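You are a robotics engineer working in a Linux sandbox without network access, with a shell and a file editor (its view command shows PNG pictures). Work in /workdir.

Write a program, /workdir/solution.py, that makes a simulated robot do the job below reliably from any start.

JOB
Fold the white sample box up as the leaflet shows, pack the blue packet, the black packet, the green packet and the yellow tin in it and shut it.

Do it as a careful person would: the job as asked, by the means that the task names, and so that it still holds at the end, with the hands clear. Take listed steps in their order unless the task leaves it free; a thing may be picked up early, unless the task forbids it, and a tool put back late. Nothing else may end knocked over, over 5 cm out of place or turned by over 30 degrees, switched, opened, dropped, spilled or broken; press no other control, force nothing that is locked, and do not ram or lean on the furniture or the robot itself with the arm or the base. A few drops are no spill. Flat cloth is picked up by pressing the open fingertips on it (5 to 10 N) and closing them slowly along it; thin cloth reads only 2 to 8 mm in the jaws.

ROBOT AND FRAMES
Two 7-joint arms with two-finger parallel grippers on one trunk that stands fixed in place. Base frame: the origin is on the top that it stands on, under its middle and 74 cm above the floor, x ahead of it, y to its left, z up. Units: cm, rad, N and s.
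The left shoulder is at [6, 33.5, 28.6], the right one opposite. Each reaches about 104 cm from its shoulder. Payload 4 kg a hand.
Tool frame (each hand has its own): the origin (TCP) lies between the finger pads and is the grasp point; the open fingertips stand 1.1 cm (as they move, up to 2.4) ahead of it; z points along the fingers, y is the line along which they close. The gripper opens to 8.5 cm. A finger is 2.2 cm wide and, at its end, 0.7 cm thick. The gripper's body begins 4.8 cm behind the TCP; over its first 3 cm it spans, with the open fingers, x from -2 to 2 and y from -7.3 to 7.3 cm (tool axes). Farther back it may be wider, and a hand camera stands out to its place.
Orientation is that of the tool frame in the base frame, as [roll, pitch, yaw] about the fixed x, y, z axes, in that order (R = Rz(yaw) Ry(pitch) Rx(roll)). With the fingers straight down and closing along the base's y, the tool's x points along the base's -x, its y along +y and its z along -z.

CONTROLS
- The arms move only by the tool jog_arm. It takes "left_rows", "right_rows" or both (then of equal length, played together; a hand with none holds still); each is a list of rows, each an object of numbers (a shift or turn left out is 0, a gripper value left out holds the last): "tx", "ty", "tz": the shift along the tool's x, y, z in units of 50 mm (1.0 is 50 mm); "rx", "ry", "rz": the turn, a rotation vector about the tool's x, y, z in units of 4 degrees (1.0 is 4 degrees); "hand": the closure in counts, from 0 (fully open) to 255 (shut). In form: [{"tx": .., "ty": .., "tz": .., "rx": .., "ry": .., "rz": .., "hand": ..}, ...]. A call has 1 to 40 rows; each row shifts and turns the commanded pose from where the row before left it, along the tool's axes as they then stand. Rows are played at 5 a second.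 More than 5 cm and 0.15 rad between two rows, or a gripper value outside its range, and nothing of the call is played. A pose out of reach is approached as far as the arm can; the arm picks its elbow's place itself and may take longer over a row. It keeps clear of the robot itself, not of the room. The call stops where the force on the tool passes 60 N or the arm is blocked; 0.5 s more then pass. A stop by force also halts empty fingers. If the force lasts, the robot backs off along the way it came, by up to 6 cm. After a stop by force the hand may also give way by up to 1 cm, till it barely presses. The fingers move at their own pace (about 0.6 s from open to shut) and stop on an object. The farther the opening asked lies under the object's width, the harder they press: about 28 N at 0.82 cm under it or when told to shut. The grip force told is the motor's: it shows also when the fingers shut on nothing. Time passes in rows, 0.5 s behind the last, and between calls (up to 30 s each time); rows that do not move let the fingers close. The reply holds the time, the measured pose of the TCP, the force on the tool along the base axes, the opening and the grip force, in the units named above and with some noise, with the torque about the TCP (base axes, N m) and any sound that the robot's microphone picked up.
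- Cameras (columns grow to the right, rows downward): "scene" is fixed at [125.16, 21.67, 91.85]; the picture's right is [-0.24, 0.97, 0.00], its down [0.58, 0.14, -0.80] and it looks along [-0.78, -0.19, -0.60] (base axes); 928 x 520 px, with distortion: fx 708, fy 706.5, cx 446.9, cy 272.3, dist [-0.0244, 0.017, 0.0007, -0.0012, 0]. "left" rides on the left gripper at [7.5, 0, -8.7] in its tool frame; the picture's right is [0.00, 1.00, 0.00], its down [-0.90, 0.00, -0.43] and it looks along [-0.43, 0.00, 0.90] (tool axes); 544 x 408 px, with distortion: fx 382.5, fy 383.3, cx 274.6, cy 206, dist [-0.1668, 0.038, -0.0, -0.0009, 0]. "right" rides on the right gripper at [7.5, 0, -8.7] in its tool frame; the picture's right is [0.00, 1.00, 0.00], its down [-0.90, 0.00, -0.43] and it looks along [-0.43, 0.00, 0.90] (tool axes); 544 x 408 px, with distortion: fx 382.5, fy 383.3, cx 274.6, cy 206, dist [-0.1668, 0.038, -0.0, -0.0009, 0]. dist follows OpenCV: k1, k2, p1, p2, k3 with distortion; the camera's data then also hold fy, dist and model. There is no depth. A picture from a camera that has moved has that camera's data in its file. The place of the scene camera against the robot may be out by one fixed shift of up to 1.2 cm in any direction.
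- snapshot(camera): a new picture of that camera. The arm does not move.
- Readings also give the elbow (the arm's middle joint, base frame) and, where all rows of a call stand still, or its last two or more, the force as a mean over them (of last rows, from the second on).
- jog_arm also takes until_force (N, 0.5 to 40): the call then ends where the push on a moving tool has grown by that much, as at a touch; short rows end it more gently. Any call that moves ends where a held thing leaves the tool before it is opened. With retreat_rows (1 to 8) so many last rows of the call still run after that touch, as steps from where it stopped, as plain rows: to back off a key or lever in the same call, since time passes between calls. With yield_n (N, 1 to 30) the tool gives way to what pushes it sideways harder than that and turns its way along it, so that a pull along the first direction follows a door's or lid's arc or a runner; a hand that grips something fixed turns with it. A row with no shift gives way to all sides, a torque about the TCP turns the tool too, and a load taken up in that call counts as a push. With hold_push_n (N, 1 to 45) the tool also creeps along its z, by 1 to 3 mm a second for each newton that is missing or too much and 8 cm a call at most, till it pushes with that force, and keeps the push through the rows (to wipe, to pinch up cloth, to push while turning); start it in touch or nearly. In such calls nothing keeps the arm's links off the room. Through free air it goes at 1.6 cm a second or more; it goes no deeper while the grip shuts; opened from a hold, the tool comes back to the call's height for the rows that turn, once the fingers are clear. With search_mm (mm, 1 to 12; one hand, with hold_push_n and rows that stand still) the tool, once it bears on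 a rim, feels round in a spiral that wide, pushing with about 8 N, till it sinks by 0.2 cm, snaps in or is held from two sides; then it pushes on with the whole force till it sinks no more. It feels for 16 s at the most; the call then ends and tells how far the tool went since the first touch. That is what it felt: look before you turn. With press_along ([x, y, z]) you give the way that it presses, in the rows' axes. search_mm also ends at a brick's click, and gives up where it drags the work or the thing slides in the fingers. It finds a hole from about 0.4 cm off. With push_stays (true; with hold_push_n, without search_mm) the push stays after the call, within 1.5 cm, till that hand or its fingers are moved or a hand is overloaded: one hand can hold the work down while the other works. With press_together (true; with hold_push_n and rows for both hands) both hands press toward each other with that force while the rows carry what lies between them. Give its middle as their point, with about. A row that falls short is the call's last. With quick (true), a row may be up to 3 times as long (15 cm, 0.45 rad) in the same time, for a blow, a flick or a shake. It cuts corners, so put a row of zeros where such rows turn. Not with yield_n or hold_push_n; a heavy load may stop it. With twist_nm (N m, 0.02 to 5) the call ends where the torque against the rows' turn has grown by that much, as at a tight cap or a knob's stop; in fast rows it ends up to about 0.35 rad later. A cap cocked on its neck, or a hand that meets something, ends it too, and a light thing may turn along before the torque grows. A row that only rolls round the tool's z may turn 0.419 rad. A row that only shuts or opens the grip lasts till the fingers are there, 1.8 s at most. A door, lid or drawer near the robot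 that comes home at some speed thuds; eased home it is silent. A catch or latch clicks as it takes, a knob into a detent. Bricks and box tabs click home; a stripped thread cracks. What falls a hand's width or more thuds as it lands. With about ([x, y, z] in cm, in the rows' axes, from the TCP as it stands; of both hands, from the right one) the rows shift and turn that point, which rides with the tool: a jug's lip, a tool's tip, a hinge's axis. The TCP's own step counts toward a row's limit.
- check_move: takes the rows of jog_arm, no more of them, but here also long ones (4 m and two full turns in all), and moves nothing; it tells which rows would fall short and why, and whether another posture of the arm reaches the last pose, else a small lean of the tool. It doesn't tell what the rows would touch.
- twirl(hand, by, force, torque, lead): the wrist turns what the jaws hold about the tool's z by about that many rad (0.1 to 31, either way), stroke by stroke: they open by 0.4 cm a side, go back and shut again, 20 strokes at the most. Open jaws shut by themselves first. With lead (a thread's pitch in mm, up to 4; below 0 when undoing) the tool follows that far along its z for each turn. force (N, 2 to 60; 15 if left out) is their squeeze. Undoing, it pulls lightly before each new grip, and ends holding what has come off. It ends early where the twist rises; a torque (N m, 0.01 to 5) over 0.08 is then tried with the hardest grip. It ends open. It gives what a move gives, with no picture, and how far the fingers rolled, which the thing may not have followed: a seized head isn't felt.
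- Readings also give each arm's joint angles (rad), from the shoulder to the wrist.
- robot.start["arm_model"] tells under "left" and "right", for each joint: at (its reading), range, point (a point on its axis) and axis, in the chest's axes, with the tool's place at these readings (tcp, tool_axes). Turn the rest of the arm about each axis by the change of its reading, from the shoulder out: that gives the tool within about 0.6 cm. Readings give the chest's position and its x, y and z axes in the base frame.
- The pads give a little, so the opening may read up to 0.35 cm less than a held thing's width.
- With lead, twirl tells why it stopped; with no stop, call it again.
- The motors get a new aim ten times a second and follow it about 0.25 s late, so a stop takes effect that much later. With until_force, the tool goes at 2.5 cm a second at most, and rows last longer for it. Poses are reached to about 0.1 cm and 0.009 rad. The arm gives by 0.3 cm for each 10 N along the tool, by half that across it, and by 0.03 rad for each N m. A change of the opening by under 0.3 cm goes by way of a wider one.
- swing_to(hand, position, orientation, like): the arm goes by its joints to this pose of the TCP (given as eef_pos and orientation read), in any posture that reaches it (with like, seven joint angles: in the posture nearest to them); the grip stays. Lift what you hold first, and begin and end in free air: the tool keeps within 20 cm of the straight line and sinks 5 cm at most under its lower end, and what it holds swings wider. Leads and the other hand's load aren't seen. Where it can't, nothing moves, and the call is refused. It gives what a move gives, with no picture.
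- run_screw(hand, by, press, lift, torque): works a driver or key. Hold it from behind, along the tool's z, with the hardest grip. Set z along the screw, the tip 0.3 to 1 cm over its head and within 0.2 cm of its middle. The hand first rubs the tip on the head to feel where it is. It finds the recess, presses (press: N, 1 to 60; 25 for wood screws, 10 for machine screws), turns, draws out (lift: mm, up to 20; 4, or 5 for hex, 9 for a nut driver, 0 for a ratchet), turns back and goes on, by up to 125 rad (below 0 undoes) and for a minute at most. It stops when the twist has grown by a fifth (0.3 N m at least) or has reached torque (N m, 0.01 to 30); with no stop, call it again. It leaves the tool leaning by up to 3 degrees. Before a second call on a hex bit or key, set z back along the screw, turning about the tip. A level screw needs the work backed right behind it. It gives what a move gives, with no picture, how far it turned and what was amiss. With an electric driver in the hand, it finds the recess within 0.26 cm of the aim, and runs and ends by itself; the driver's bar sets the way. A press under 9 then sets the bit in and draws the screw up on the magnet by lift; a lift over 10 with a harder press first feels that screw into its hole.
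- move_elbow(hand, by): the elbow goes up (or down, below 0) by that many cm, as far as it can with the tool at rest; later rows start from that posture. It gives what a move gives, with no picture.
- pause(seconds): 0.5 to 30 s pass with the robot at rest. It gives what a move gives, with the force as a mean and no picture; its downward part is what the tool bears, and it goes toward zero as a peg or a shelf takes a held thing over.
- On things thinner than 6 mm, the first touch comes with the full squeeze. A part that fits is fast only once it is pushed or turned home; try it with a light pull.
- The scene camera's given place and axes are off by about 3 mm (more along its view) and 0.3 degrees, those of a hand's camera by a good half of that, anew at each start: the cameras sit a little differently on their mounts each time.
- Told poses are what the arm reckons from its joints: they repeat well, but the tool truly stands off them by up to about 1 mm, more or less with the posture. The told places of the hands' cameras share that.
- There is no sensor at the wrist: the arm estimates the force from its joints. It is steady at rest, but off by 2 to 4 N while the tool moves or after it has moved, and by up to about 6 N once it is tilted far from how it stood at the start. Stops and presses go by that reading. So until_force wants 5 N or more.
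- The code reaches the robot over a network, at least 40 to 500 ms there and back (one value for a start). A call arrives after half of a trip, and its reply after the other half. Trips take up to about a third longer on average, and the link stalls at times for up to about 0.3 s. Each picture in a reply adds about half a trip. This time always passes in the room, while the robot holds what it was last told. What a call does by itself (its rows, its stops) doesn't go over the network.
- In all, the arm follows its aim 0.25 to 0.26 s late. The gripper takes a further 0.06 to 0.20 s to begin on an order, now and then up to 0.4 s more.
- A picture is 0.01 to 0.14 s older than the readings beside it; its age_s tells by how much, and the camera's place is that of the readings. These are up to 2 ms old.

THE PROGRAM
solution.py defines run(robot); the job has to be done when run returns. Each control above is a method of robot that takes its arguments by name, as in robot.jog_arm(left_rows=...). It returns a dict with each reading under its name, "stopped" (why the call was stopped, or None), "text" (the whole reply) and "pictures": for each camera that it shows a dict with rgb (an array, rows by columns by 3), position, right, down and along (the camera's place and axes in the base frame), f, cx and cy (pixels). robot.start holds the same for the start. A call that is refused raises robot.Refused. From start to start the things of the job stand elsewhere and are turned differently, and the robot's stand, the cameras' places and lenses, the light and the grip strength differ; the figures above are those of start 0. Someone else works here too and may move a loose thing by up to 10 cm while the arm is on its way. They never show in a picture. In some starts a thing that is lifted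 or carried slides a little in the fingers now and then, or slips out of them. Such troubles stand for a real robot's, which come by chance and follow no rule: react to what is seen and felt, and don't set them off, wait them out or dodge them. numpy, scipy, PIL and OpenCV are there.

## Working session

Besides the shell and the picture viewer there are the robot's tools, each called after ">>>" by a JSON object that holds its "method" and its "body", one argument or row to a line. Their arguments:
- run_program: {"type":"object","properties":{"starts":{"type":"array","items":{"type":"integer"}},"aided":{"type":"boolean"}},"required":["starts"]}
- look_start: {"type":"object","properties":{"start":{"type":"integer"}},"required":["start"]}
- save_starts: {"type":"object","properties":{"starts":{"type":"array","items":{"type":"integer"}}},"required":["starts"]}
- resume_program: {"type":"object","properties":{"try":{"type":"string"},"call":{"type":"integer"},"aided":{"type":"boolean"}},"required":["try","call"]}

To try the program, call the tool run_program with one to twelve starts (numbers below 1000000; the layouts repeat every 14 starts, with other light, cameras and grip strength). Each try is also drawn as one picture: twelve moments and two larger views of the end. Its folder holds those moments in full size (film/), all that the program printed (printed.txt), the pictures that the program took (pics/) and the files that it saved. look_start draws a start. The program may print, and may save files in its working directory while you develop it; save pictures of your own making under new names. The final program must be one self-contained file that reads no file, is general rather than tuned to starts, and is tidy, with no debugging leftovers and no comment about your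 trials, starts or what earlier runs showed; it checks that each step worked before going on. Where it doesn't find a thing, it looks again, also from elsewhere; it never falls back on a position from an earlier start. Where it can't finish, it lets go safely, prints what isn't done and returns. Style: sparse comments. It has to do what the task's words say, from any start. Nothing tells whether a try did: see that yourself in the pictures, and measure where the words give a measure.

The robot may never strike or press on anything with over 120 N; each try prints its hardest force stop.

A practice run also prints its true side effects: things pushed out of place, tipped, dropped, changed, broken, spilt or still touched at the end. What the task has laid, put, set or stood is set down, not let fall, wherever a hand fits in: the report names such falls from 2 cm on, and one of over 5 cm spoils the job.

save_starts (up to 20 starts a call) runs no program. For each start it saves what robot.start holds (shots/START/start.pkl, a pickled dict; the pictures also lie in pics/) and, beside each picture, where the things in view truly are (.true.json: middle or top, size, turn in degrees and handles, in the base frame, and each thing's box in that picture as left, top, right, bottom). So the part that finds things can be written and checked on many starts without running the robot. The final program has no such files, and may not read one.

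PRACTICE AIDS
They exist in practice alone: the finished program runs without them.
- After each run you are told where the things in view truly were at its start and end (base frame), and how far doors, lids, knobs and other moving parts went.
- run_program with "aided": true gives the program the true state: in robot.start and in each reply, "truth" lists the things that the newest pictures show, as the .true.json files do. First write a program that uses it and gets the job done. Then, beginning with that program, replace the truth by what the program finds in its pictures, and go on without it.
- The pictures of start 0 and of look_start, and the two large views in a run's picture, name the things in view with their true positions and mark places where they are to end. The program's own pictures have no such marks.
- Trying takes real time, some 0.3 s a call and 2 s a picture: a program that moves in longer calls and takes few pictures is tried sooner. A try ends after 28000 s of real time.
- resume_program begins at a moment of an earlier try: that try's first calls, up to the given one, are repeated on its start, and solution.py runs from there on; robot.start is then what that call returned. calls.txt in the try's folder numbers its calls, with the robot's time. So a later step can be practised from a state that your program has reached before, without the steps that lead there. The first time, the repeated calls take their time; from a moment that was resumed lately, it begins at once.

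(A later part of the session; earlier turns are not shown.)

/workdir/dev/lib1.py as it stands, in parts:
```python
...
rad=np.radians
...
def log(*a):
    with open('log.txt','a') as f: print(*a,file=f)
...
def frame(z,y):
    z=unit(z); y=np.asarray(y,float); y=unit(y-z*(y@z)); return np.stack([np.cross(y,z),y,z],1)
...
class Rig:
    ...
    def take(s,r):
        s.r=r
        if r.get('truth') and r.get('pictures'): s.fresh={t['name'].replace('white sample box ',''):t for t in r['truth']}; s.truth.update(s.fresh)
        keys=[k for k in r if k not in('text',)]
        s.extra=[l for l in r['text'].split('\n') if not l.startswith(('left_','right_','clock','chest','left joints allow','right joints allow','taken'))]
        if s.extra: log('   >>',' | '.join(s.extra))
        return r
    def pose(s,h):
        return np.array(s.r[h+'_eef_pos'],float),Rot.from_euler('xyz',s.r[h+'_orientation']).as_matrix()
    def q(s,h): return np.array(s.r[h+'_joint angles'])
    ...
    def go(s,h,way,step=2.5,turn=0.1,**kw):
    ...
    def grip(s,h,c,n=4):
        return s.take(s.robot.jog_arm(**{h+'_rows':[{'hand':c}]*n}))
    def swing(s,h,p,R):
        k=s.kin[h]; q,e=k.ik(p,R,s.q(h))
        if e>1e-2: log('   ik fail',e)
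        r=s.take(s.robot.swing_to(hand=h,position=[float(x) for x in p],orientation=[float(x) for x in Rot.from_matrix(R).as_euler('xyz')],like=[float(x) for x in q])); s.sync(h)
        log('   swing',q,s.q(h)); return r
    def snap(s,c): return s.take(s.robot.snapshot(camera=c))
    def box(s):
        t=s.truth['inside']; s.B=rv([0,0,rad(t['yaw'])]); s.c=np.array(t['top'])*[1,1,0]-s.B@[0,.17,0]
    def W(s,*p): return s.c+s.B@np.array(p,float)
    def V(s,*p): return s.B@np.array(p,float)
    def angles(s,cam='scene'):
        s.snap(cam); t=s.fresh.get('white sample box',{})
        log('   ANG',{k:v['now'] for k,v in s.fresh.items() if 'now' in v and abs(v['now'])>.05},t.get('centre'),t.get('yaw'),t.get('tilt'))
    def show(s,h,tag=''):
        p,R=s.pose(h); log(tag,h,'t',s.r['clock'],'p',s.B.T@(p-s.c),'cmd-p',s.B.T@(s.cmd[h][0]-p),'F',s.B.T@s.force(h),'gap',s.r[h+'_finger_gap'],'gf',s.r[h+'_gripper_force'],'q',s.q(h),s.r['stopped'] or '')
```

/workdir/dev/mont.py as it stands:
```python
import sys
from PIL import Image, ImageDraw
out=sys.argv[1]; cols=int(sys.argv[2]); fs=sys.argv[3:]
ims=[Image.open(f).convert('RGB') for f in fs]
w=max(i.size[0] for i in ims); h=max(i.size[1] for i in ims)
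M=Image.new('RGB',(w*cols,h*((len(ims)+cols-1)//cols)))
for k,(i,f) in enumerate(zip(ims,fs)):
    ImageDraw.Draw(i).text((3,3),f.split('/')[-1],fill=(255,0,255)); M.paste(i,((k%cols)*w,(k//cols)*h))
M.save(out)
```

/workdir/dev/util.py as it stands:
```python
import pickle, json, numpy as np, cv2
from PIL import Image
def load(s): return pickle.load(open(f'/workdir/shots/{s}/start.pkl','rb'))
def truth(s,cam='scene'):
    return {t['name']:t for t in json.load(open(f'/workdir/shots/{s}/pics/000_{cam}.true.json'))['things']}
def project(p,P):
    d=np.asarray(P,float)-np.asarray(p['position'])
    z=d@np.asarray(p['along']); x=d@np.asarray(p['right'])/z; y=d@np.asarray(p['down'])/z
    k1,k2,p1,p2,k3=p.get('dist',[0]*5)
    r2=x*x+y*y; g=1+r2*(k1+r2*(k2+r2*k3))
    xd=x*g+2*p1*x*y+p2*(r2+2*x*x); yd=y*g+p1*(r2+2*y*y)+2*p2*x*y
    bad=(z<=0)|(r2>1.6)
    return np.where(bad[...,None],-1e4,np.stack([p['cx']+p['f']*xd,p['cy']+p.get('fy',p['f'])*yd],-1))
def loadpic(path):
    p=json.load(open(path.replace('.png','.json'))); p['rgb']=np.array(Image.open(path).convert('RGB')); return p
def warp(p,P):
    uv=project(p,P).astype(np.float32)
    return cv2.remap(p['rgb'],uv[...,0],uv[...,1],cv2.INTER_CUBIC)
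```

```bash
cd /workdir/dev && python3 -c "
from util import *
print(load(7)['pictures']['scene']['f'])" 
cat > e3.py <<'E'
def run(robot):
    g=Rig(robot); g.box(); W,V=g.W,g.V
    A=abs(robot.start['pictures']['scene']['f']-F7)<.01
    h,l='right','left'
    H=frame(V(0,-np.sin(rad(25)),-np.cos(rad(25))),Y)
    g.grip(h,255,1)
    g.swing(h,W(0,6.5,9),H); g.go(h,[(W(0,6.5,2.9),H)])
    g.go(h,[g.cmd[h]]*6,hold_push_n=20,push_stays=True,press_along=[float(x) for x in H.T@-Z]); g.show(h,'hold')
    tilt=rad(10 if A else 25)
    L=frame(V(-np.sin(tilt),0,-np.cos(tilt)),V(1,0,0))
    if L[1,0]<0: L=frame(L[:,2],-L[:,1])
    s=np.sign(L[:,1]@V(1,0,0))
    tip=np.array([0,s*4.25,1.06])
    P=lambda x,z:(W(x,-4,z)-L@tip,L)
    g.swing(l,*P(15,8)); g.show(l)
    g.go(l,[P(15,1.2)]); g.go(l,[P(15,-1)],.2,until_force=5); g.show(l,'table'); g.show(h)
    z0=(g.pose(l)[0]+L@tip)[2]; log('z0',z0)
    g.go(l,[P(14,z0-.05),P(13.45,z0-.05)],.2); g.show(l,'edge'); g.show(h)
    g.go(l,[P(8.65+4.8*np.cos(rad(a)),z0+4.8*np.sin(rad(a))) for a in range(3,31,3)],.5); g.show(l,30); g.angles()
    g.go(l,[P(8.65+4.6*np.cos(rad(a)),z0+4.3*np.sin(rad(a))) for a in range(35,61,5)],.5); g.show(l,60); g.angles()
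    g.snap(h)
    for x,z in((8.8,4),(7,4),(5.5,3)):
        g.go(l,[P(x,z)],.7); g.show(l,x); g.angles()
        g.go(l,[P(12.5,3)],1); g.show(l,'back'); g.angles()
    g.take(robot.pause(seconds=10)); g.angles(); g.show(h)
E
(cat lib1.py; python3 -c "
from util import *
print('F7=',load(7)['pictures']['scene']['f'])"; cat e3.py) > ../solution.py
```

```text
682.7
```

>>> {"method": "run_program", "body": {
  "starts": [7,21],
  "aided": true
}}

```text
start 7: the program crashed; ended at 45 s after 27 calls; force stops 0; side effects: kit box is still touched; picture: runs/004_start7/film.png
truly, at the start (base frame, cm): white sample box middle [52.2, 13.5, 0.2], turned 177.0 degrees; blue packet middle [45.0, 42.5, 1.0], turned 176.0 degrees; white sample box inside top [52.2, 13.3, 0.3], turned 177.0 degrees; black packet middle [42.9, 56.3, 0.9], turned 22.0 degrees; green packet middle [53.5, 51.1, 1.0], turned 156.0 degrees; yellow tin middle [61.8, 44.5, 0.9], turned -1.0 degrees; white sample box right back ear middle [40.5, 3.9, 0.2], turned to 0.0 degrees (shut 90.0, open 0.0); leaflet middle [16.5, -5.2, 13.3], turned 90.0 degrees; white sample box right lid wing middle [41.1, -6.2, 0.2], turned to 0.0 degrees (shut 90.0, open 0.0); white sample box right side middle [41.0, 14.0, 0.2], turned to -0.0 degrees (shut 90.0, open 0.0); white sample box back wall middle [51.7, 3.3, 0.2], turned to -0.0 degrees (shut 90.0, open 0.0); white sample box lid middle [51.2, -6.4, 0.2], turned to -0.0 degrees (shut 90.0, open 0.0); white sample box inner wall middle [53.0, 29.4, 0.2], turned to -0.0 degrees (shut 90.0, open 0.0); white sample box right front ear middle [41.5, 24.3, 0.2], turned to -0.0 degrees (shut 90.0, open 0.0); white sample box wall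 top middle [52.9, 26.6, 0.2], turned to -0.0 degrees (shut 90.0, open 0.0); white sample box lid flap middle [50.8, -15.6, 0.2], turned to 0.0 degrees (shut 90.0, open 0.0)
truly, at the end (base frame, cm): white sample box middle [52.4, 13.7, 0.2], turned 177.0 degrees; blue packet middle [45.0, 42.5, 1.0], turned 176.0 degrees; white sample box inside top [52.4, 13.5, 0.3], turned 177.0 degrees; black packet middle [42.9, 56.3, 0.9], turned 22.0 degrees; green packet middle [53.5, 51.1, 1.0], turned 156.0 degrees; yellow tin middle [61.8, 44.5, 0.9], turned -1.0 degrees; white sample box back wall middle [51.9, 3.4, 0.2], turned to 0.1 degrees (shut 90.0, open 0.0); white sample box right side middle [41.2, 14.2, 0.2], turned to 1.2 degrees (shut 90.0, open 0.0); white sample box right front ear middle [41.7, 24.4, 0.2], turned to -0.0 degrees (shut 90.0, open 0.0); white sample box front wall middle [52.9, 23.9, 0.2], turned to -0.0 degrees (shut 90.0, open 0.0); white sample box left back ear middle [63.1, 3.0, 0.2], turned to 0.1 degrees (shut 90.0, open 0.0); white sample box right back ear middle [40.7, 4.0, 0.2], turned to 0.1 degrees (shut 90.0, open 0.0); white sample box left side middle [63.6, 13.1, 0.2], turned to 0.1 degrees (shut 90.0, open 0.0); white sample box wall top middle [53.0, 26.8, 0.2], turned to -0.0 degrees (shut 90.0, open 0.0); white sample box lid middle [51.4, -6.3, 0.2], turned to -0.1 degrees (shut 90.0, open 0.0); white sample box inner wall middle [53.1, 29.6, 0.2], turned to -0.0 degrees (shut 90.0, open 0.0)
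truly, parts that move: white sample box right back ear turns from 90 (shut) to 0 (open) degrees: 0 at the start, 0 to 0.1 on the way, 0.1 at the end; white sample box right lid wing turns from 90 (shut) to 0 (open) degrees: 0 at the start, 0 to 0 on the way, 0 at the end; white sample box right side turns from 90 (shut) to 0 (open) degrees: -0 at the start, -0 to 1.2 on the way, 1.2 at the end; white sample box back wall turns from 90 (shut) to 0 (open) degrees: -0 at the start, -0 to 0.1 on the way, 0.1 at the end; white sample box lid turns from 90 (shut) to 0 (open) degrees: -0 at the start, -0.1 to -0 on the way, -0.1 at the end; white sample box inner wall turns from 90 (shut) to 0 (open) degrees: -0 at the start, -0 to -0 on the way, -0 at the end; white sample box right front ear turns from 90 (shut) to 0 (open) degrees: -0 at the start, -0 to -0 on the way, -0 at the end; white sample box wall top turns from 90 (shut) to 0 (open) degrees: -0 at the start, -0 to -0 on the way, -0 at the end
Traceback (most recent call last):
  File "solution.py", line 120, in run
    g.take(robot.pause(seconds=10)); g.angles(); g.show(h)
                                                 ~~~~~~^^^
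  File "solution.py", line 94, in show
    p,R=s.pose(h); log(tag,h,'t',s.r['clock'],'p',s.B.T@(p-s.c),'cmd-p',s.B.T@(s.cmd[h][0]-p),'F',s.B.T@s.force(h),'gap',s.r[h+'_finger_gap'],'gf',s.r[h+'_gripper_force'],'q',s.q(h),s.r['stopped'] or '')
        ~~~~~~^^^
  File "solution.py", line 53, in pose
    return np.array(s.r[h+'_eef_pos'],float),Rot.from_euler('xyz',s.r[h+'_orientation']).as_matrix()
                    ~~~^^^^^^^^^^^^^^
KeyError: 'right_eef_pos'

start 21: the program crashed; ended at 45 s after 27 calls; force stops 0; side effects: kit box is still touched; picture: runs/004_start21/film.png
truly, at the start (base frame, cm): white sample box middle [52.2, 13.5, 0.2], turned 177.0 degrees; blue packet middle [45.0, 42.5, 1.0], turned 176.0 degrees; white sample box inside top [52.2, 13.3, 0.3], turned 177.0 degrees; black packet middle [42.9, 56.3, 0.9], turned 22.0 degrees; green packet middle [53.5, 51.1, 1.0], turned 156.0 degrees; yellow tin middle [61.8, 44.5, 0.9], turned -1.0 degrees; white sample box right back ear middle [40.5, 3.9, 0.2], turned to 0.0 degrees (shut 90.0, open 0.0); white sample box right side middle [41.0, 14.0, 0.2], turned to -0.0 degrees (shut 90.0, open 0.0); white sample box back wall middle [51.7, 3.3, 0.2], turned to -0.0 degrees (shut 90.0, open 0.0); white sample box right lid wing middle [41.1, -6.2, 0.2], turned to 0.0 degrees (shut 90.0, open 0.0); white sample box lid middle [51.2, -6.4, 0.2], turned to -0.0 degrees (shut 90.0, open 0.0); white sample box right front ear middle [41.5, 24.3, 0.2], turned to -0.0 degrees (shut 90.0, open 0.0); white sample box front wall middle [52.7, 23.7, 0.2], turned to -0.0 degrees (shut 90.0, open 0.0); white sample box left back ear middle [62.9, 2.8, 0.2], turned to 0.0 degrees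 (shut 90.0, open 0.0); white sample box left side middle [63.4, 12.9, 0.2], turned to -0.0 degrees (shut 90.0, open 0.0); white sample box wall top middle [52.9, 26.6, 0.2], turned to -0.0 degrees (shut 90.0, open 0.0)
truly, at the end (base frame, cm): white sample box middle [52.4, 13.7, 0.2], turned 177.0 degrees; blue packet middle [45.0, 42.5, 1.0], turned 176.0 degrees; white sample box inside top [52.4, 13.5, 0.3], turned 177.0 degrees; black packet middle [42.9, 56.3, 0.9], turned 22.0 degrees; green packet middle [53.5, 51.1, 1.0], turned 156.0 degrees; yellow tin middle [61.8, 44.5, 0.9], turned -1.0 degrees; white sample box back wall middle [51.9, 3.5, 0.2], turned to 0.1 degrees (shut 90.0, open 0.0); white sample box right side middle [41.2, 14.2, 0.2], turned to 0.1 degrees (shut 90.0, open 0.0); white sample box right front ear middle [41.7, 24.5, 0.2], turned to -0.0 degrees (shut 90.0, open 0.0); white sample box left back ear middle [63.1, 3.0, 0.2], turned to 0.1 degrees (shut 90.0, open 0.0); white sample box right back ear middle [40.7, 4.1, 0.2], turned to 0.1 degrees (shut 90.0, open 0.0); white sample box front wall middle [52.9, 23.9, 0.2], turned to 0.0 degrees (shut 90.0, open 0.0); white sample box left side middle [63.6, 13.2, 0.2], turned to 0.1 degrees (shut 90.0, open 0.0); white sample box lid middle [51.4, -6.2, 0.2], turned to -0.1 degrees (shut 90.0, open 0.0); white sample box wall top middle [53.0, 26.8, 0.2], turned to 0.0 degrees (shut 90.0, open 0.0); white sample box inner wall middle [53.1, 29.6, 0.2], turned to 0.0 degrees (shut 90.0, open 0.0)
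truly, parts that move: white sample box right back ear turns from 90 (shut) to 0 (open) degrees: 0 at the start, 0 to 0.1 on the way, 0.1 at the end; white sample box right side turns from 90 (shut) to 0 (open) degrees: -0 at the start, -0 to 0.1 on the way, 0.1 at the end; white sample box back wall turns from 90 (shut) to 0 (open) degrees: -0 at the start, -0 to 0.1 on the way, 0.1 at the end; white sample box right lid wing turns from 90 (shut) to 0 (open) degrees: 0 at the start, 0 to 0 on the way, 0 at the end; white sample box lid turns from 90 (shut) to 0 (open) degrees: -0 at the start, -0.1 to -0 on the way, -0.1 at the end; white sample box right front ear turns from 90 (shut) to 0 (open) degrees: -0 at the start, -0 to -0 on the way, -0 at the end; white sample box front wall turns from 90 (shut) to 0 (open) degrees: -0 at the start, -0 to -0 on the way, 0 at the end; white sample box left back ear turns from 90 (shut) to 0 (open) degrees: 0 at the start, 0 to 0.1 on the way, 0.1 at the end
Traceback (most recent call last):
  File "solution.py", line 120, in run
    g.take(robot.pause(seconds=10)); g.angles(); g.show(h)
                                                 ~~~~~~^^^
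  File "solution.py", line 94, in show
    p,R=s.pose(h); log(tag,h,'t',s.r['clock'],'p',s.B.T@(p-s.c),'cmd-p',s.B.T@(s.cmd[h][0]-p),'F',s.B.T@s.force(h),'gap',s.r[h+'_finger_gap'],'gf',s.r[h+'_gripper_force'],'q',s.q(h),s.r['stopped'] or '')
        ~~~~~~^^^
  File "solution.py", line 53, in pose
    return np.array(s.r[h+'_eef_pos'],float),Rot.from_euler('xyz',s.r[h+'_orientation']).as_matrix()
                    ~~~^^^^^^^^^^^^^^
KeyError: 'right_eef_pos'
```

```bash
cd /workdir/runs; for d in $(ls -d */ | tail -2); do echo $d; ls -l --time-style=full-iso $d/film.png; sed 's/ gap .* q \[.*\]//; s/; the commanded.*//' $d/log.txt | cut -c1-230; done
```

```text
004_start21/
-rw-r--r-- 1 agent agent 1185690 1970-01-01 00:00:00.000000000 +0000 004_start21//film.png
   swing [ 0.33  0.82 -0.35  1.53 -0.19  0.58  2.75] [ 0.31  0.82 -0.39  1.53 -0.13  0.58  2.71]
hold right t 7.7 p [-0.13  6.47  2.44] cmd-p [0.13 0.03 0.46] F [ 4.74  5.02 14.7 ] 
   swing [ 1.02  0.38  0.56  2.43  0.6  -0.01 -2.65] [ 1.02  0.38  0.56  2.42  0.45 -0.   -2.5 ]
 left t 12.2 p [11.58 -3.99 10.76] cmd-p [0. 0. 0.] F [ 0.71 -0.16  0.7 ] 
   >> stopped in row 7 (left hand): the force on the tool changed by as much as was asked
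table left t 15.3 p [11.55 -3.97  2.99] cmd-p [0. 0. 0.] F [-0.09  1.7   0.8 ] stopped in row 7 (left hand): the force on the tool changed by as much as was asked
 right t 15.3 p [-0.17  6.42  2.44] cmd-p [0.17 0.08 0.46] F [ 4.72  5.55 18.5 ] stopped in row 7 (left hand): the force on the tool changed by as much as was asked
z0 0.23318613334317861
edge left t 17.5 p [10.14 -4.03  2.96] cmd-p [-0.1   0.03 -0.02] F [1.07 2.46 4.2 ] 
 right t 17.5 p [-0.18  6.42  2.44] cmd-p [0.18 0.08 0.46] F [ 5.13  5.28 20.  ] 
30 left t 20.0 p [ 9.4  -4.03  5.43] cmd-p [ 0.    0.03 -0.04] F [0.89 0.25 0.1 ] 
   ANG {'back wall': 0.1, 'right side': 0.1, 'right back ear': 0.1, 'left back ear': 0.1, 'left side': 0.1, 'lid': -0.1} [52.4, 13.7, 0.2] 177.0 0
60 left t 21.9 p [ 7.55 -3.96  6.77] cmd-p [-0.   -0.04 -0.06] F [1.17 0.56 0.7 ] 
   ANG {'back wall': 0.1, 'right side': 0.1, 'right back ear': 0.1, 'left back ear': 0.1, 'left side': 0.1, 'lid': -0.1} [52.4, 13.7, 0.2] 177.0 0
8.8 left t 23.5 p [ 5.4  -3.94  6.75] cmd-p [-0.01 -0.06  0.01] F [-0.19  1.69  1.5 ] 
   ANG {'back wall': 0.1, 'right side': 0.1, 'right back ear': 0.1, 'left back ear': 0.1, 'left side': 0.1, 'lid': -0.1} [52.4, 13.7, 0.2] 177.0 0
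back left t 25.0 p [ 9.1  -4.01  5.78] cmd-p [-0.01  0.01 -0.02] F [-0.38 -0.42  1.7 ] 
   ANG {'back wall': 0.1, 'right side': 0.1, 'right back ear': 0.1, 'left back ear': 0.1, 'left side': 0.1, 'lid': -0.1} [52.4, 13.7, 0.2] 177.0 0
7 left t 27.2 p [ 3.53 -3.97  6.75] cmd-p [ 0.06 -0.03  0.01] F [-0.19 -0.11  1.3 ] 
   ANG {'back wall': 0.1, 'right side': 0.1, 'right back ear': 0.1, 'left back ear': 0.1, 'left side': 0.1, 'lid': -0.1} [52.4, 13.7, 0.2] 177.0 0
back left t 29.1 p [ 9.02 -4.03  5.77] cmd-p [ 0.07  0.03 -0.01] F [-0.03  0.6   0.6 ] 
   ANG {'back wall': 0.1, 'right side': 0.1, 'right back ear': 0.1, 'left back ear': 0.1, 'left side': 0.1, 'lid': -0.1} [52.4, 13.7, 0.2] 177.0 0
5.5 left t 32.0 p [ 2.   -4.    5.84] cmd-p [ 0.1   0.   -0.08] F [ 1.04 -0.65 -0.3 ] 
   ANG {'back wall': 0.1, 'right side': 0.1, 'right back ear': 0.1, 'left back ear': 0.1, 'left side': 0.1, 'lid': -0.1} [52.4, 13.7, 0.2] 177.0 0
back left t 34.1 p [ 9.07 -4.02  5.75] cmd-p [0.02 0.02 0.01] F [-0.71  0.26  0.6 ] 
   ANG {'back wall': 0.1, 'right side': 0.1, 'right back ear': 0.1, 'left back ear': 0.1, 'left side': 0.1, 'lid': -0.1} [52.4, 13.7, 0.2] 177.0 0
   ANG {'back wall': 0.1, 'right side': 0.1, 'left back ear': 0.1, 'right back ear': 0.1, 'left side': 0.1, 'lid': -0.1} [52.4, 13.7, 0.2] 177.0 0
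004_start7/
-rw-r--r-- 1 agent agent 1316383 1970-01-01 00:00:00.000000000 +0000 004_start7//film.png
   swing [ 0.33  0.82 -0.35  1.53 -0.19  0.58  2.75] [ 0.31  0.82 -0.38  1.53 -0.15  0.58  2.72]
hold right t 7.6 p [-0.09  6.49  2.51] cmd-p [0.09 0.01 0.39] F [ 3.    5.96 15.04] 
   swing [ 0.57  0.42  0.16  2.18  0.    0.39 -1.96] [ 0.6   0.42  0.19  2.18 -0.02  0.39 -1.93]
 left t 10.8 p [11.03 -3.99  9.8 ] cmd-p [0. 0. 0.] F [ 0.92  1.55 -0.1 ] 
   >> stopped in row 8 (left hand): the force on the tool changed by as much as was asked
table left t 14.2 p [10.94 -3.97  1.86] cmd-p [0. 0. 0.] F [0.46 0.83 1.9 ] stopped in row 8 (left hand): the force on the tool changed by as much as was asked
 right t 14.2 p [-0.13  6.45  2.51] cmd-p [0.13 0.05 0.39] F [ 2.91  7.46 19.9 ] stopped in row 8 (left hand): the force on the tool changed by as much as was asked
z0 0.07809902672260538
edge left t 16.4 p [ 9.55 -4.03  1.89] cmd-p [-0.1   0.03 -0.08] F [1.07 0.66 0.6 ] 
 right t 16.4 p [-0.14  6.44  2.51] cmd-p [0.14 0.06 0.39] F [ 2.71  7.45 19.6 ] 
30 left t 19.0 p [ 8.79 -4.07  4.32] cmd-p [ 0.01  0.07 -0.06] F [-0.05  1.   -0.3 ] 
   ANG {'back wall': 0.1, 'right side': 1.2, 'left back ear': 0.1, 'right back ear': 0.1, 'left side': 0.1, 'lid': -0.1} [52.3, 13.6, 0.2] 177.0 0
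60 left t 21.0 p [ 6.9  -4.04  5.65] cmd-p [ 0.05  0.04 -0.07] F [-0.23  0.59  0.5 ] 
   ANG {'back wall': 0.1, 'right side': 1.2, 'left back ear': 0.1, 'right back ear': 0.1, 'left side': 0.1, 'lid': -0.1} [52.3, 13.6, 0.2] 177.0 0
8.8 left t 22.7 p [ 4.89 -4.09  5.78] cmd-p [-0.09  0.09  0.  ] F [0.23 1.31 2.4 ] 
   ANG {'back wall': 0.1, 'right side': 1.2, 'left back ear': 0.1, 'right back ear': 0.1, 'left side': 0.1, 'lid': -0.1} [52.3, 13.6, 0.2] 177.0 0
back left t 24.2 p [ 8.49 -4.07  4.82] cmd-p [ 0.01  0.07 -0.04] F [-0.38 -0.42  0.1 ] 
   ANG {'back wall': 0.1, 'right side': 1.2, 'left back ear': 0.1, 'right back ear': 0.1, 'left side': 0.1, 'lid': -0.1} [52.3, 13.6, 0.2] 177.0 0
7 left t 26.6 p [ 3.   -4.06  5.79] cmd-p [ 0.    0.06 -0.01] F [0.5  0.03 0.2 ] 
   ANG {'back wall': 0.1, 'right side': 1.2, 'left back ear': 0.1, 'right back ear': 0.1, 'left side': 0.1, 'lid': -0.1} [52.3, 13.6, 0.2] 177.0 0
back left t 28.6 p [ 8.43 -4.04  4.79] cmd-p [ 0.07  0.04 -0.01] F [ 0.6  -0.07  2.1 ] 
   ANG {'back wall': 0.1, 'right side': 1.2, 'left back ear': 0.1, 'right back ear': 0.1, 'left side': 0.1, 'lid': -0.1} [52.4, 13.6, 0.2] 177.0 0
5.5 left t 31.6 p [ 1.44 -4.07  4.81] cmd-p [ 0.05  0.07 -0.03] F [ 1.84 -0.7   0.9 ] 
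   ANG {'back wall': 0.1, 'right side': 1.2, 'left back ear': 0.1, 'right back ear': 0.1, 'left side': 0.1, 'lid': -0.1} [52.4, 13.6, 0.2] 177.0 0
back left t 33.7 p [ 8.41 -4.07  4.86] cmd-p [ 0.09  0.07 -0.08] F [-1.07  1.35  0.  ] 
   ANG {'back wall': 0.1, 'right side': 1.2, 'left back ear': 0.1, 'right back ear': 0.1, 'left side': 0.1, 'lid': -0.1} [52.4, 13.6, 0.2] 177.0 0
   ANG {'back wall': 0.1, 'right side': 1.2, 'left back ear': 0.1, 'right back ear': 0.1, 'left side': 0.1, 'lid': -0.1} [52.4, 13.7, 0.2] 177.0 0
```

```bash
cd /workdir/dev && cat > rect.py <<'E'
from util import *
def ortho(p,c,yaw,x0,x1,y0,y1,k,z=0.3):
    a=np.radians(yaw); B=np.array([[np.cos(a),-np.sin(a),0],[np.sin(a),np.cos(a),0],[0,0,1]])
    c=np.array([c[0],c[1],0.])
    Xg,Yg=np.meshgrid(np.arange(x0,x1,1/k),np.arange(y0,y1,1/k),indexing='ij')
    im=warp(p,np.stack([Xg,Yg,0*Xg+z],-1)@B.T+c).copy()
    for x in range(int(np.ceil(x0)),int(x1)+1):
        for y in range(int(np.ceil(y0)),int(y1)+1):
            cv2.circle(im,(int(round((y-y0)*k)),int(round((x-x0)*k))),2 if x%5==0 and y%5==0 else 0,(255,0,0),-1)
    return im
if __name__=='__main__':
    p=loadpic('/workdir/runs/002_start7/pics/003_left.png')
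    Image.fromarray(ortho(p,(52.2,13.5),177,-15,15,-20,16,40)).save('/tmp/a.png')
E
python3 rect.py
```

```text
(no output)
```

View /tmp/a.png

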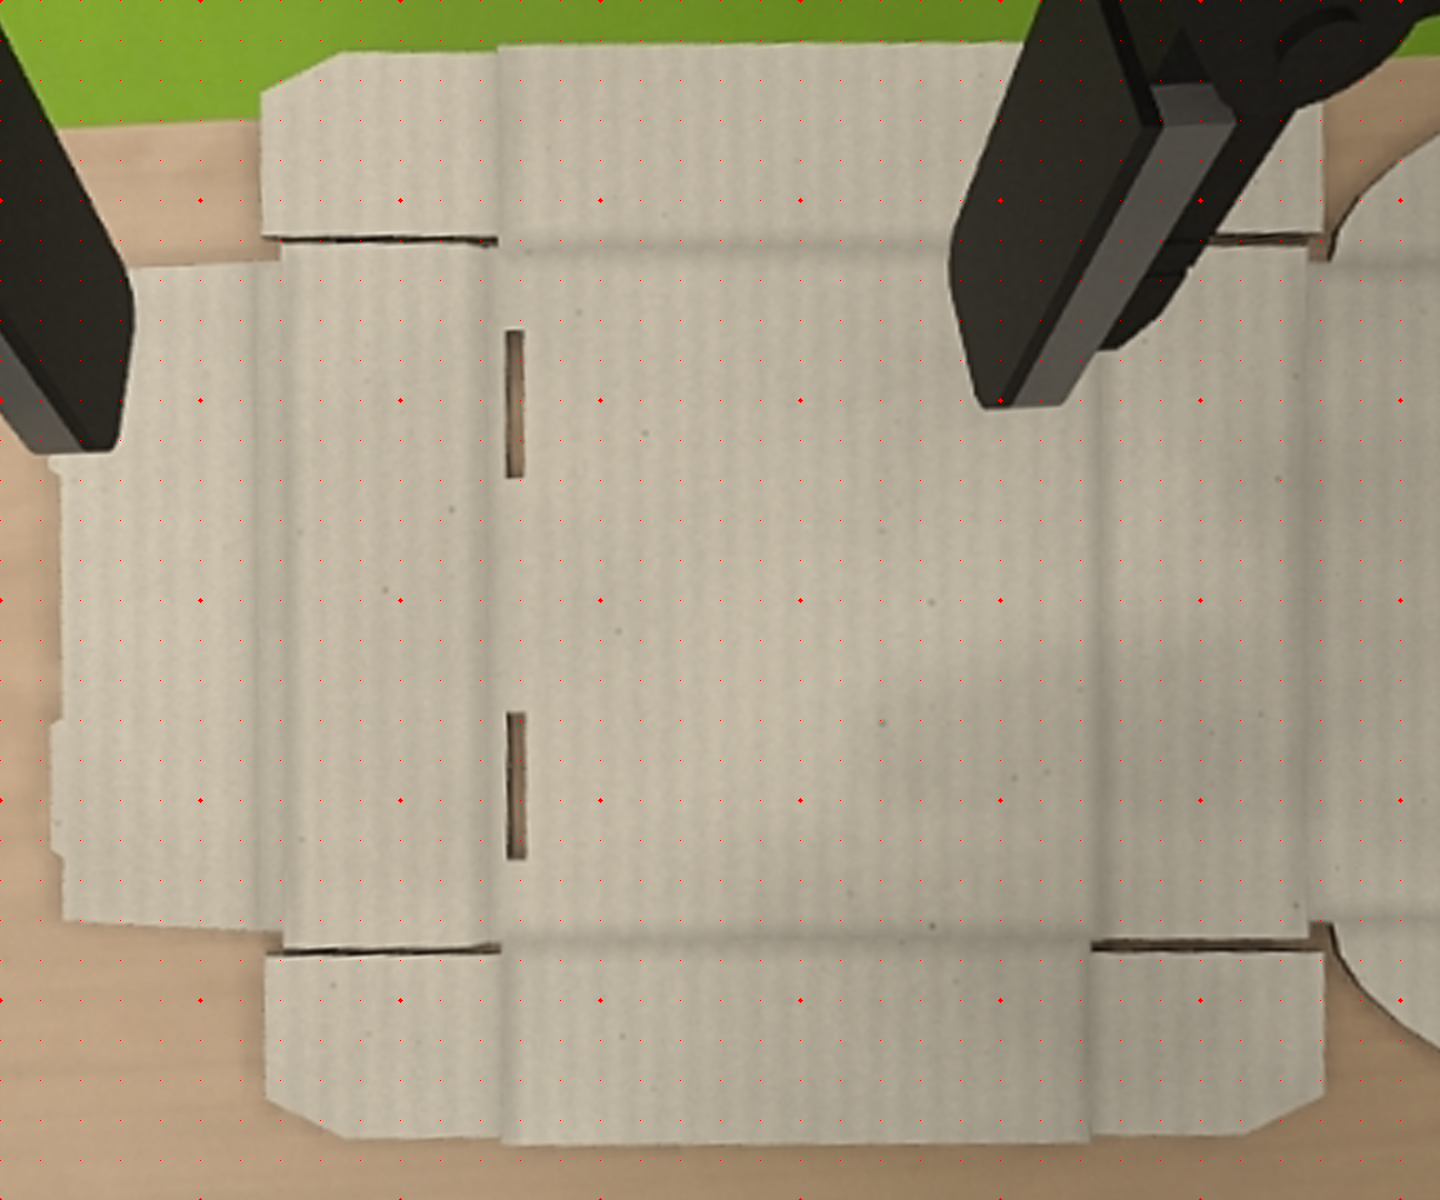

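```bash
cd /workdir/dev && python3 - <<'E'
s=open('lib1.py').read()
s=s.replace("        s.r=r\n","        s.r=r if 'left_eef_pos' in r else s.r\n")
s=s.replace("'gf',s.r[h+'_gripper_force'],'q',s.q(h),s.r['stopped'] or '')","'gf',s.r[h+'_gripper_force'])")
s=s.replace("' | '.join(s.extra))","' | '.join(s.extra).split('; the commanded')[0])")
s=s.replace("abs(v['now'])>.05","abs(v['now'])>.5")
open('lib1.py','w').write(s)
E
cat > e3.py <<'E'
def run(robot):
    g=Rig(robot); g.box(); W,V=g.W,g.V
    A=abs(robot.start['pictures']['scene']['f']-682.7)<.01
    h,l='right','left'
    if not A:
        Rr=frame([0,np.cos(rad(25.5)),-np.sin(rad(25.5))],[1,0,0])
        if Rr[2,0]>0: Rr=frame(Rr[:,2],-Rr[:,1])
        cam=np.array([55,-5,28.])
        g.swing(h,cam-Rr@[7.5,0,-8.7],Rr)
        Rl=frame(-Z,X)
        g.swing(l,cam+[0,24,-5],Rl); g.snap(h)
        g.grip(l,128,1); g.snap(h); g.grip(l,255,1); g.snap(h)
        g.swing(l,cam+[0,26,-5],frame(-Z,Y)); g.snap(h); g.grip(l,0,1)
        g.go(l,[(g.cmd[l][0]+[0,15,5],g.cmd[l][1])],4)
    H=frame(V(0,-np.sin(rad(25)),-np.cos(rad(25))),Y)
    g.grip(h,255,1)
    g.swing(h,W(0,6.5,9),H); g.go(h,[(W(0,6.5,2.7),H)])
    g.go(h,[g.cmd[h]]*3,hold_push_n=25,push_stays=True,press_along=[float(x) for x in H.T@-Z]); g.show(h,'hold')
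    tilt=rad(6 if A else 15)
    L=frame(V(-np.sin(tilt),0,-np.cos(tilt)),V(1,0,0))
    if L[1,0]<0: L=frame(L[:,2],-L[:,1])
    s=np.sign(L[:,1]@V(1,0,0))
    tip=np.array([0,s*4.25,1.06])
    P=lambda x,z:(W(x,-4,z)-L@tip,L)
    g.swing(l,*P(14.3,6)); g.show(l)
    g.go(l,[P(14.3,.8)]); g.go(l,[P(14.3,-1)],.2,until_force=5); g.show(l,'table'); g.show(h)
    z0=(g.pose(l)[0]+L@tip)[2]; log('z0',z0)
    g.go(l,[P(12.5,z0-.05)],.15,until_force=6); g.show(l,'edge'); g.show(h)
    r=(g.B.T@(g.pose(l)[0]+L@tip-g.c))[0]-8.65; log('r',r); r-=.25
    g.go(l,[P(8.65+r,z0-.05)]); g.show(l,'pre'); g.angles()
    g.go(l,[P(8.65+r*np.cos(rad(a)),z0+r*np.sin(rad(a))) for a in range(3,31,3)],.5); g.show(l,30); g.angles()
    if g.truth['right side']['now']<5: return
    g.go(l,[P(8.65+4.6*np.cos(rad(a)),z0+4.3*np.sin(rad(a))) for a in range(35,61,5)],.5); g.show(l,60); g.angles()
    for x,z in((8.8,4),(7,4),(5.5,3)):
        g.go(l,[P(x,z)],1); g.show(l,x); g.angles()
        g.go(l,[P(12.5,3)],2); g.show(l,'back'); g.angles()
    g.take(robot.pause(seconds=6)); g.angles(); g.show(h)
E
cat lib1.py e3.py > ../solution.py
cat > last.sh <<'E'
cd /workdir/runs; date; n=$(ls -d */ | tail -1 | cut -c1-3); for d in ${n}_*/; do echo "== $d"; cat $d/log.txt | cut -c1-${1:-220}; done
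E
```

```text
(no output)
```

>>> {"method": "run_program", "body": {
  "starts": [7,21],
  "aided": true
}}

```text
start 7: the program ran to its end; ended at 19 s after 12 calls; force stops 0; side effects: kit box is still touched; picture: runs/005_start7/film.png
truly, at the start (base frame, cm): white sample box middle [52.2, 13.5, 0.2], turned 177.0 degrees; blue packet middle [45.0, 42.5, 1.0], turned 176.0 degrees; white sample box inside top [52.2, 13.3, 0.3], turned 177.0 degrees; black packet middle [42.9, 56.3, 0.9], turned 22.0 degrees; green packet middle [53.5, 51.1, 1.0], turned 156.0 degrees; yellow tin middle [61.8, 44.5, 0.9], turned -1.0 degrees; white sample box right back ear middle [40.5, 3.9, 0.2], turned to 0.0 degrees (shut 90.0, open 0.0); leaflet middle [16.5, -5.2, 13.3], turned 90.0 degrees; white sample box right lid wing middle [41.1, -6.2, 0.2], turned to 0.0 degrees (shut 90.0, open 0.0); white sample box right side middle [41.0, 14.0, 0.2], turned to -0.0 degrees (shut 90.0, open 0.0); white sample box back wall middle [51.7, 3.3, 0.2], turned to -0.0 degrees (shut 90.0, open 0.0); white sample box lid middle [51.2, -6.4, 0.2], turned to -0.0 degrees (shut 90.0, open 0.0); white sample box inner wall middle [53.0, 29.4, 0.2], turned to -0.0 degrees (shut 90.0, open 0.0); white sample box right front ear middle [41.5, 24.3, 0.2], turned to -0.0 degrees (shut 90.0, open 0.0); white sample box wall top middle [52.9, 26.6, 0.2], turned to -0.0 degrees (shut 90.0, open 0.0); white sample box lid flap middle [50.8, -15.6, 0.2], turned to 0.0 degrees (shut 90.0, open 0.0)
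truly, at the end (base frame, cm): white sample box middle [52.5, 13.7, 0.2], turned 177.0 degrees; blue packet middle [45.0, 42.5, 1.0], turned 176.0 degrees; white sample box inside top [52.4, 13.5, 0.3], turned 177.0 degrees; black packet middle [42.9, 56.3, 0.9], turned 22.0 degrees; green packet middle [53.5, 51.1, 1.0], turned 156.0 degrees; yellow tin middle [61.8, 44.5, 0.9], turned -1.0 degrees; white sample box back wall middle [51.9, 3.4, 0.2], turned to 0.2 degrees (shut 90.0, open 0.0); white sample box right side middle [41.3, 14.2, 0.2], turned to 0.8 degrees (shut 90.0, open 0.0); white sample box right front ear middle [41.8, 24.5, 0.2], turned to -0.0 degrees (shut 90.0, open 0.0); white sample box front wall middle [53.0, 23.9, 0.2], turned to -0.0 degrees (shut 90.0, open 0.0); white sample box right back ear middle [40.7, 4.1, 0.2], turned to 0.1 degrees (shut 90.0, open 0.0); white sample box left back ear middle [63.1, 2.9, 0.2], turned to 0.1 degrees (shut 90.0, open 0.0); white sample box left side middle [63.7, 13.1, 0.2], turned to 0.1 degrees (shut 90.0, open 0.0); white sample box wall top middle [53.1, 26.8, 0.2], turned to -0.0 degrees (shut 90.0, open 0.0); white sample box lid middle [51.4, -6.2, 0.2], turned to -0.2 degrees (shut 90.0, open 0.0); white sample box inner wall middle [53.3, 29.6, 0.2], turned to -0.0 degrees (shut 90.0, open 0.0)
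truly, parts that move: white sample box right back ear turns from 90 (shut) to 0 (open) degrees: 0 at the start, 0 to 0.1 on the way, 0.1 at the end; white sample box right lid wing turns from 90 (shut) to 0 (open) degrees: 0 at the start, 0 to 0 on the way, -0 at the end; white sample box right side turns from 90 (shut) to 0 (open) degrees: -0 at the start, -0 to 0.8 on the way, 0.8 at the end; white sample box back wall turns from 90 (shut) to 0 (open) degrees: -0 at the start, -0 to 0.2 on the way, 0.2 at the end; white sample box lid turns from 90 (shut) to 0 (open) degrees: -0 at the start, -0.2 to -0 on the way, -0.2 at the end; white sample box inner wall turns from 90 (shut) to 0 (open) degrees: -0 at the start, -0 to -0 on the way, -0 at the end; white sample box right front ear turns from 90 (shut) to 0 (open) degrees: -0 at the start, -0 to -0 on the way, -0 at the end; white sample box wall top turns from 90 (shut) to 0 (open) degrees: -0 at the start, -0 to -0 on the way, -0 at the end

start 21: the program ran to its end; ended at 69 s after 23 calls; force stops 0; side effects: kit box is still touched; picture: runs/005_start21/film.png
truly, at the start (base frame, cm): white sample box middle [52.2, 13.5, 0.2], turned 177.0 degrees; blue packet middle [45.0, 42.5, 1.0], turned 176.0 degrees; white sample box inside top [52.2, 13.3, 0.3], turned 177.0 degrees; black packet middle [42.9, 56.3, 0.9], turned 22.0 degrees; green packet middle [53.5, 51.1, 1.0], turned 156.0 degrees; yellow tin middle [61.8, 44.5, 0.9], turned -1.0 degrees; white sample box right back ear middle [40.5, 3.9, 0.2], turned to 0.0 degrees (shut 90.0, open 0.0); white sample box right side middle [41.0, 14.0, 0.2], turned to -0.0 degrees (shut 90.0, open 0.0); white sample box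 back wall middle [51.7, 3.3, 0.2], turned to -0.0 degrees (shut 90.0, open 0.0); white sample box right lid wing middle [41.1, -6.2, 0.2], turned to 0.0 degrees (shut 90.0, open 0.0); white sample box lid middle [51.2, -6.4, 0.2], turned to -0.0 degrees (shut 90.0, open 0.0); white sample box right front ear middle [41.5, 24.3, 0.2], turned to -0.0 degrees (shut 90.0, open 0.0); white sample box front wall middle [52.7, 23.7, 0.2], turned to -0.0 degrees (shut 90.0, open 0.0); white sample box left back ear middle [62.9, 2.8, 0.2], turned to 0.0 degrees (shut 90.0, open 0.0); white sample box left side middle [63.4, 12.9, 0.2], turned to -0.0 degrees (shut 90.0, open 0.0); white sample box wall top middle [52.9, 26.6, 0.2], turned to -0.0 degrees (shut 90.0, open 0.0)
truly, at the end (base frame, cm): white sample box middle [52.4, 13.7, 0.2], turned 177.0 degrees; blue packet middle [45.0, 42.5, 1.0], turned 176.0 degrees; white sample box inside top [52.4, 13.5, 0.3], turned 177.0 degrees; black packet middle [42.9, 56.3, 0.9], turned 22.0 degrees; green packet middle [53.5, 51.1, 1.0], turned 156.0 degrees; yellow tin middle [61.8, 44.5, 0.9], turned -1.0 degrees; white sample box back wall middle [51.9, 3.5, 0.2], turned to 0.1 degrees (shut 90.0, open 0.0); white sample box right side middle [41.2, 14.2, 0.2], turned to 0.1 degrees (shut 90.0, open 0.0); white sample box right front ear middle [41.7, 24.4, 0.2], turned to -0.0 degrees (shut 90.0, open 0.0); white sample box right back ear middle [40.7, 4.0, 0.2], turned to 0.1 degrees (shut 90.0, open 0.0); white sample box left back ear middle [63.1, 3.0, 0.2], turned to 0.1 degrees (shut 90.0, open 0.0); white sample box front wall middle [52.9, 23.9, 0.2], turned to -0.0 degrees (shut 90.0, open 0.0); white sample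 box left side middle [63.6, 13.1, 0.2], turned to 0.1 degrees (shut 90.0, open 0.0); white sample box lid middle [51.5, -6.2, 0.2], turned to -0.1 degrees (shut 90.0, open 0.0); white sample box wall top middle [53.0, 26.8, 0.2], turned to -0.0 degrees (shut 90.0, open 0.0); white sample box inner wall middle [53.2, 29.6, 0.2], turned to -0.0 degrees (shut 90.0, open 0.0)
truly, parts that move: white sample box right back ear turns from 90 (shut) to 0 (open) degrees: 0 at the start, 0 to 0.1 on the way, 0.1 at the end; white sample box right side turns from 90 (shut) to 0 (open) degrees: -0 at the start, -0 to 0.1 on the way, 0.1 at the end; white sample box back wall turns from 90 (shut) to 0 (open) degrees: -0 at the start, -0 to 0.1 on the way, 0.1 at the end; white sample box right lid wing turns from 90 (shut) to 0 (open) degrees: 0 at the start, 0 to 0 on the way, -0 at the end; white sample box lid turns from 90 (shut) to 0 (open) degrees: -0 at the start, -0.1 to -0 on the way, -0.1 at the end; white sample box right front ear turns from 90 (shut) to 0 (open) degrees: -0 at the start, -0 to -0 on the way, -0 at the end; white sample box front wall turns from 90 (shut) to 0 (open) degrees: -0 at the start, -0 to -0 on the way, -0 at the end; white sample box left back ear turns from 90 (shut) to 0 (open) degrees: 0 at the start, 0 to 0.1 on the way, 0.1 at the end
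```

```bash
sh /workdir/dev/last.sh
```

```text
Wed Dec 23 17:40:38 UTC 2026
== 005_start21/
   swing [ 0.14  0.63 -0.12  1.56 -1.26  1.09 -1.07] [ 0.15  0.63 -0.12  1.56 -1.26  1.09 -1.07]
   swing [ 0.28  0.53 -0.    1.39  0.    1.22 -1.85] [ 0.27  0.53 -0.01  1.39  0.01  1.21 -1.85]
   swing [ 0.06  0.55 -0.3   1.4   0.16  1.22  2.77] [ 0.03  0.55 -0.34  1.4   0.19  1.22  2.75]
   swing [ 0.82  0.81  0.48  1.55 -1.02  0.86 -2.94] [ 0.81  0.81  0.46  1.56 -1.02  0.85 -2.94]
hold right t 43.5 p [-0.11  6.44  2.41] cmd-p [0.11 0.06 0.29] F [ 1.9   1.73 13.08] gap 0.0 gf 33.6
   swing [ 0.41  0.45 -0.09  2.25  0.64  0.25 -2.61] [ 0.41  0.45 -0.09  2.25  0.66  0.25 -2.62]
 left t 60.6 p [10.43 -3.93  8.11] cmd-p [0. 0. 0.] F [0.29 2.02 0.3 ] gap 8.49 gf 0.1
   >> stopped in row 6 (left hand): the force on the tool changed by as much as was asked
table left t 63.6 p [10.47 -4.    2.25] cmd-p [0. 0. 0.] F [-0.81  0.16  3.2 ] gap 8.51 gf 0.6
 right t 63.6 p [-0.22  6.33  2.4 ] cmd-p [0.22 0.17 0.3 ] F [ 3.44  3.08 23.9 ] gap 0.0 gf 33.9
z0 0.12613768244787416
   >> stopped in row 6 (left hand): the force on the tool changed by as much as was asked
edge left t 65.5 p [10.03 -3.98  2.26] cmd-p [0. 0. 0.] F [0.79 0.14 1.3 ] gap 8.49 gf 0.1
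 right t 65.5 p [-0.23  6.33  2.4 ] cmd-p [0.23 0.17 0.3 ] F [ 3.45  2.88 24.1 ] gap 0.0 gf 33.4
r 5.211814930169245
pre left t 66.3 p [ 9.87 -4.02  2.29] cmd-p [-0.09  0.02 -0.09] F [1.8  0.09 4.6 ] gap 8.51 gf 1.2
   ANG {} [52.4, 13.7, 0.2] 177.0 0
30 left t 69.0 p [ 9.16 -4.02  4.69] cmd-p [-0.05  0.02  0.04] F [-0.11  0.19  0.3 ] gap 8.49 gf 0.1
   ANG {} [52.4, 13.7, 0.2] 177.0 0
== 005_start7/
   swing [ 0.33  0.82 -0.35  1.53 -0.19  0.58  2.75] [ 0.31  0.82 -0.38  1.54 -0.15  0.57  2.72]
hold right t 6.7 p [-0.04  6.43  2.47] cmd-p [0.04 0.07 0.23] F [ 3.2   4.79 14.6 ] gap 0.0 gf 18.1
   swing [ 0.51  0.5   0.13  2.11 -0.06  0.43 -1.87] [ 0.52  0.51  0.15  2.11 -0.09  0.44 -1.84]
 left t 9.8 p [10.17 -4.02  7.44] cmd-p [0. 0. 0.] F [1.18 0.46 0.4 ] gap 8.51 gf 0.0
   >> stopped in row 6 (left hand): the force on the tool changed by as much as was asked
table left t 12.8 p [10.21 -3.98  1.56] cmd-p [0. 0. 0.] F [0.89 0.15 1.2 ] gap 8.51 gf 0.0
 right t 12.8 p [-0.09  6.38  2.47] cmd-p [0.09 0.12 0.23] F [ 4.34  7.04 23.6 ] gap 0.0 gf 18.1
z0 0.06156082202210289
   >> stopped in row 9 (left hand): the force on the tool changed by as much as was asked
edge left t 15.3 p [ 9.37 -3.97  1.54] cmd-p [0. 0. 0.] F [-0.44  0.78  0.3 ] gap 8.51 gf 0.0
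 right t 15.3 p [-0.13  6.36  2.5 ] cmd-p [0.13 0.14 0.2 ] F [ 3.63  7.2  22.6 ] gap 0.0 gf 18.0
r 4.835183949750656
pre left t 16.1 p [ 9.32 -3.97  1.54] cmd-p [-0.2  -0.03 -0.03] F [3.04 1.26 1.6 ] gap 8.51 gf 0.2
   ANG {} [52.4, 13.6, 0.2] 177.0 0
30 left t 18.8 p [ 8.48 -3.98  3.83] cmd-p [ 0.03 -0.02  0.02] F [0.25 0.91 0.  ] gap 8.51 gf 0.0
   ANG {'right side': 0.8} [52.5, 13.7, 0.2] 177.0 0
```

```bash
cd /workdir/runs/005_start21; cat calls.txt | tr '\n' ';'; ls pics | grep right.png; python3 /workdir/dev/mont.py /tmp/a.png 2 $(ls pics/*right.png | tail -4); python3 -c "
from PIL import Image
a=Image.open('/tmp/a.png'); a.resize((a.size[0]*3//2,a.size[1]*3//2),Image.LANCZOS).point(lambda v:255*(v/255)**.6).save('/tmp/a.png')"
```

```text
1 10.7 s swing_to;2 13.2 s swing_to;3 13.3 s snapshot;4 14.5 s jog_arm;5 14.6 s snapshot;6 15.7 s jog_arm;7 15.8 s snapshot;8 29.9 s swing_to;9 29.9 s snapshot;10 31.3 s jog_arm;11 33.4 s jog_arm;12 35.0 s jog_arm;13 41.2 s swing_to;14 42.3 s jog_arm;15 43.5 s jog_arm;16 60.6 s swing_to;17 61.9 s jog_arm;18 63.6 s jog_arm;19 65.5 s jog_arm;20 66.3 s jog_arm;21 66.4 s snapshot;22 69.0 s jog_arm;23 69.1 s snapshot;000_right.png
004_right.png
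006_right.png
009_right.png
012_right.png
```

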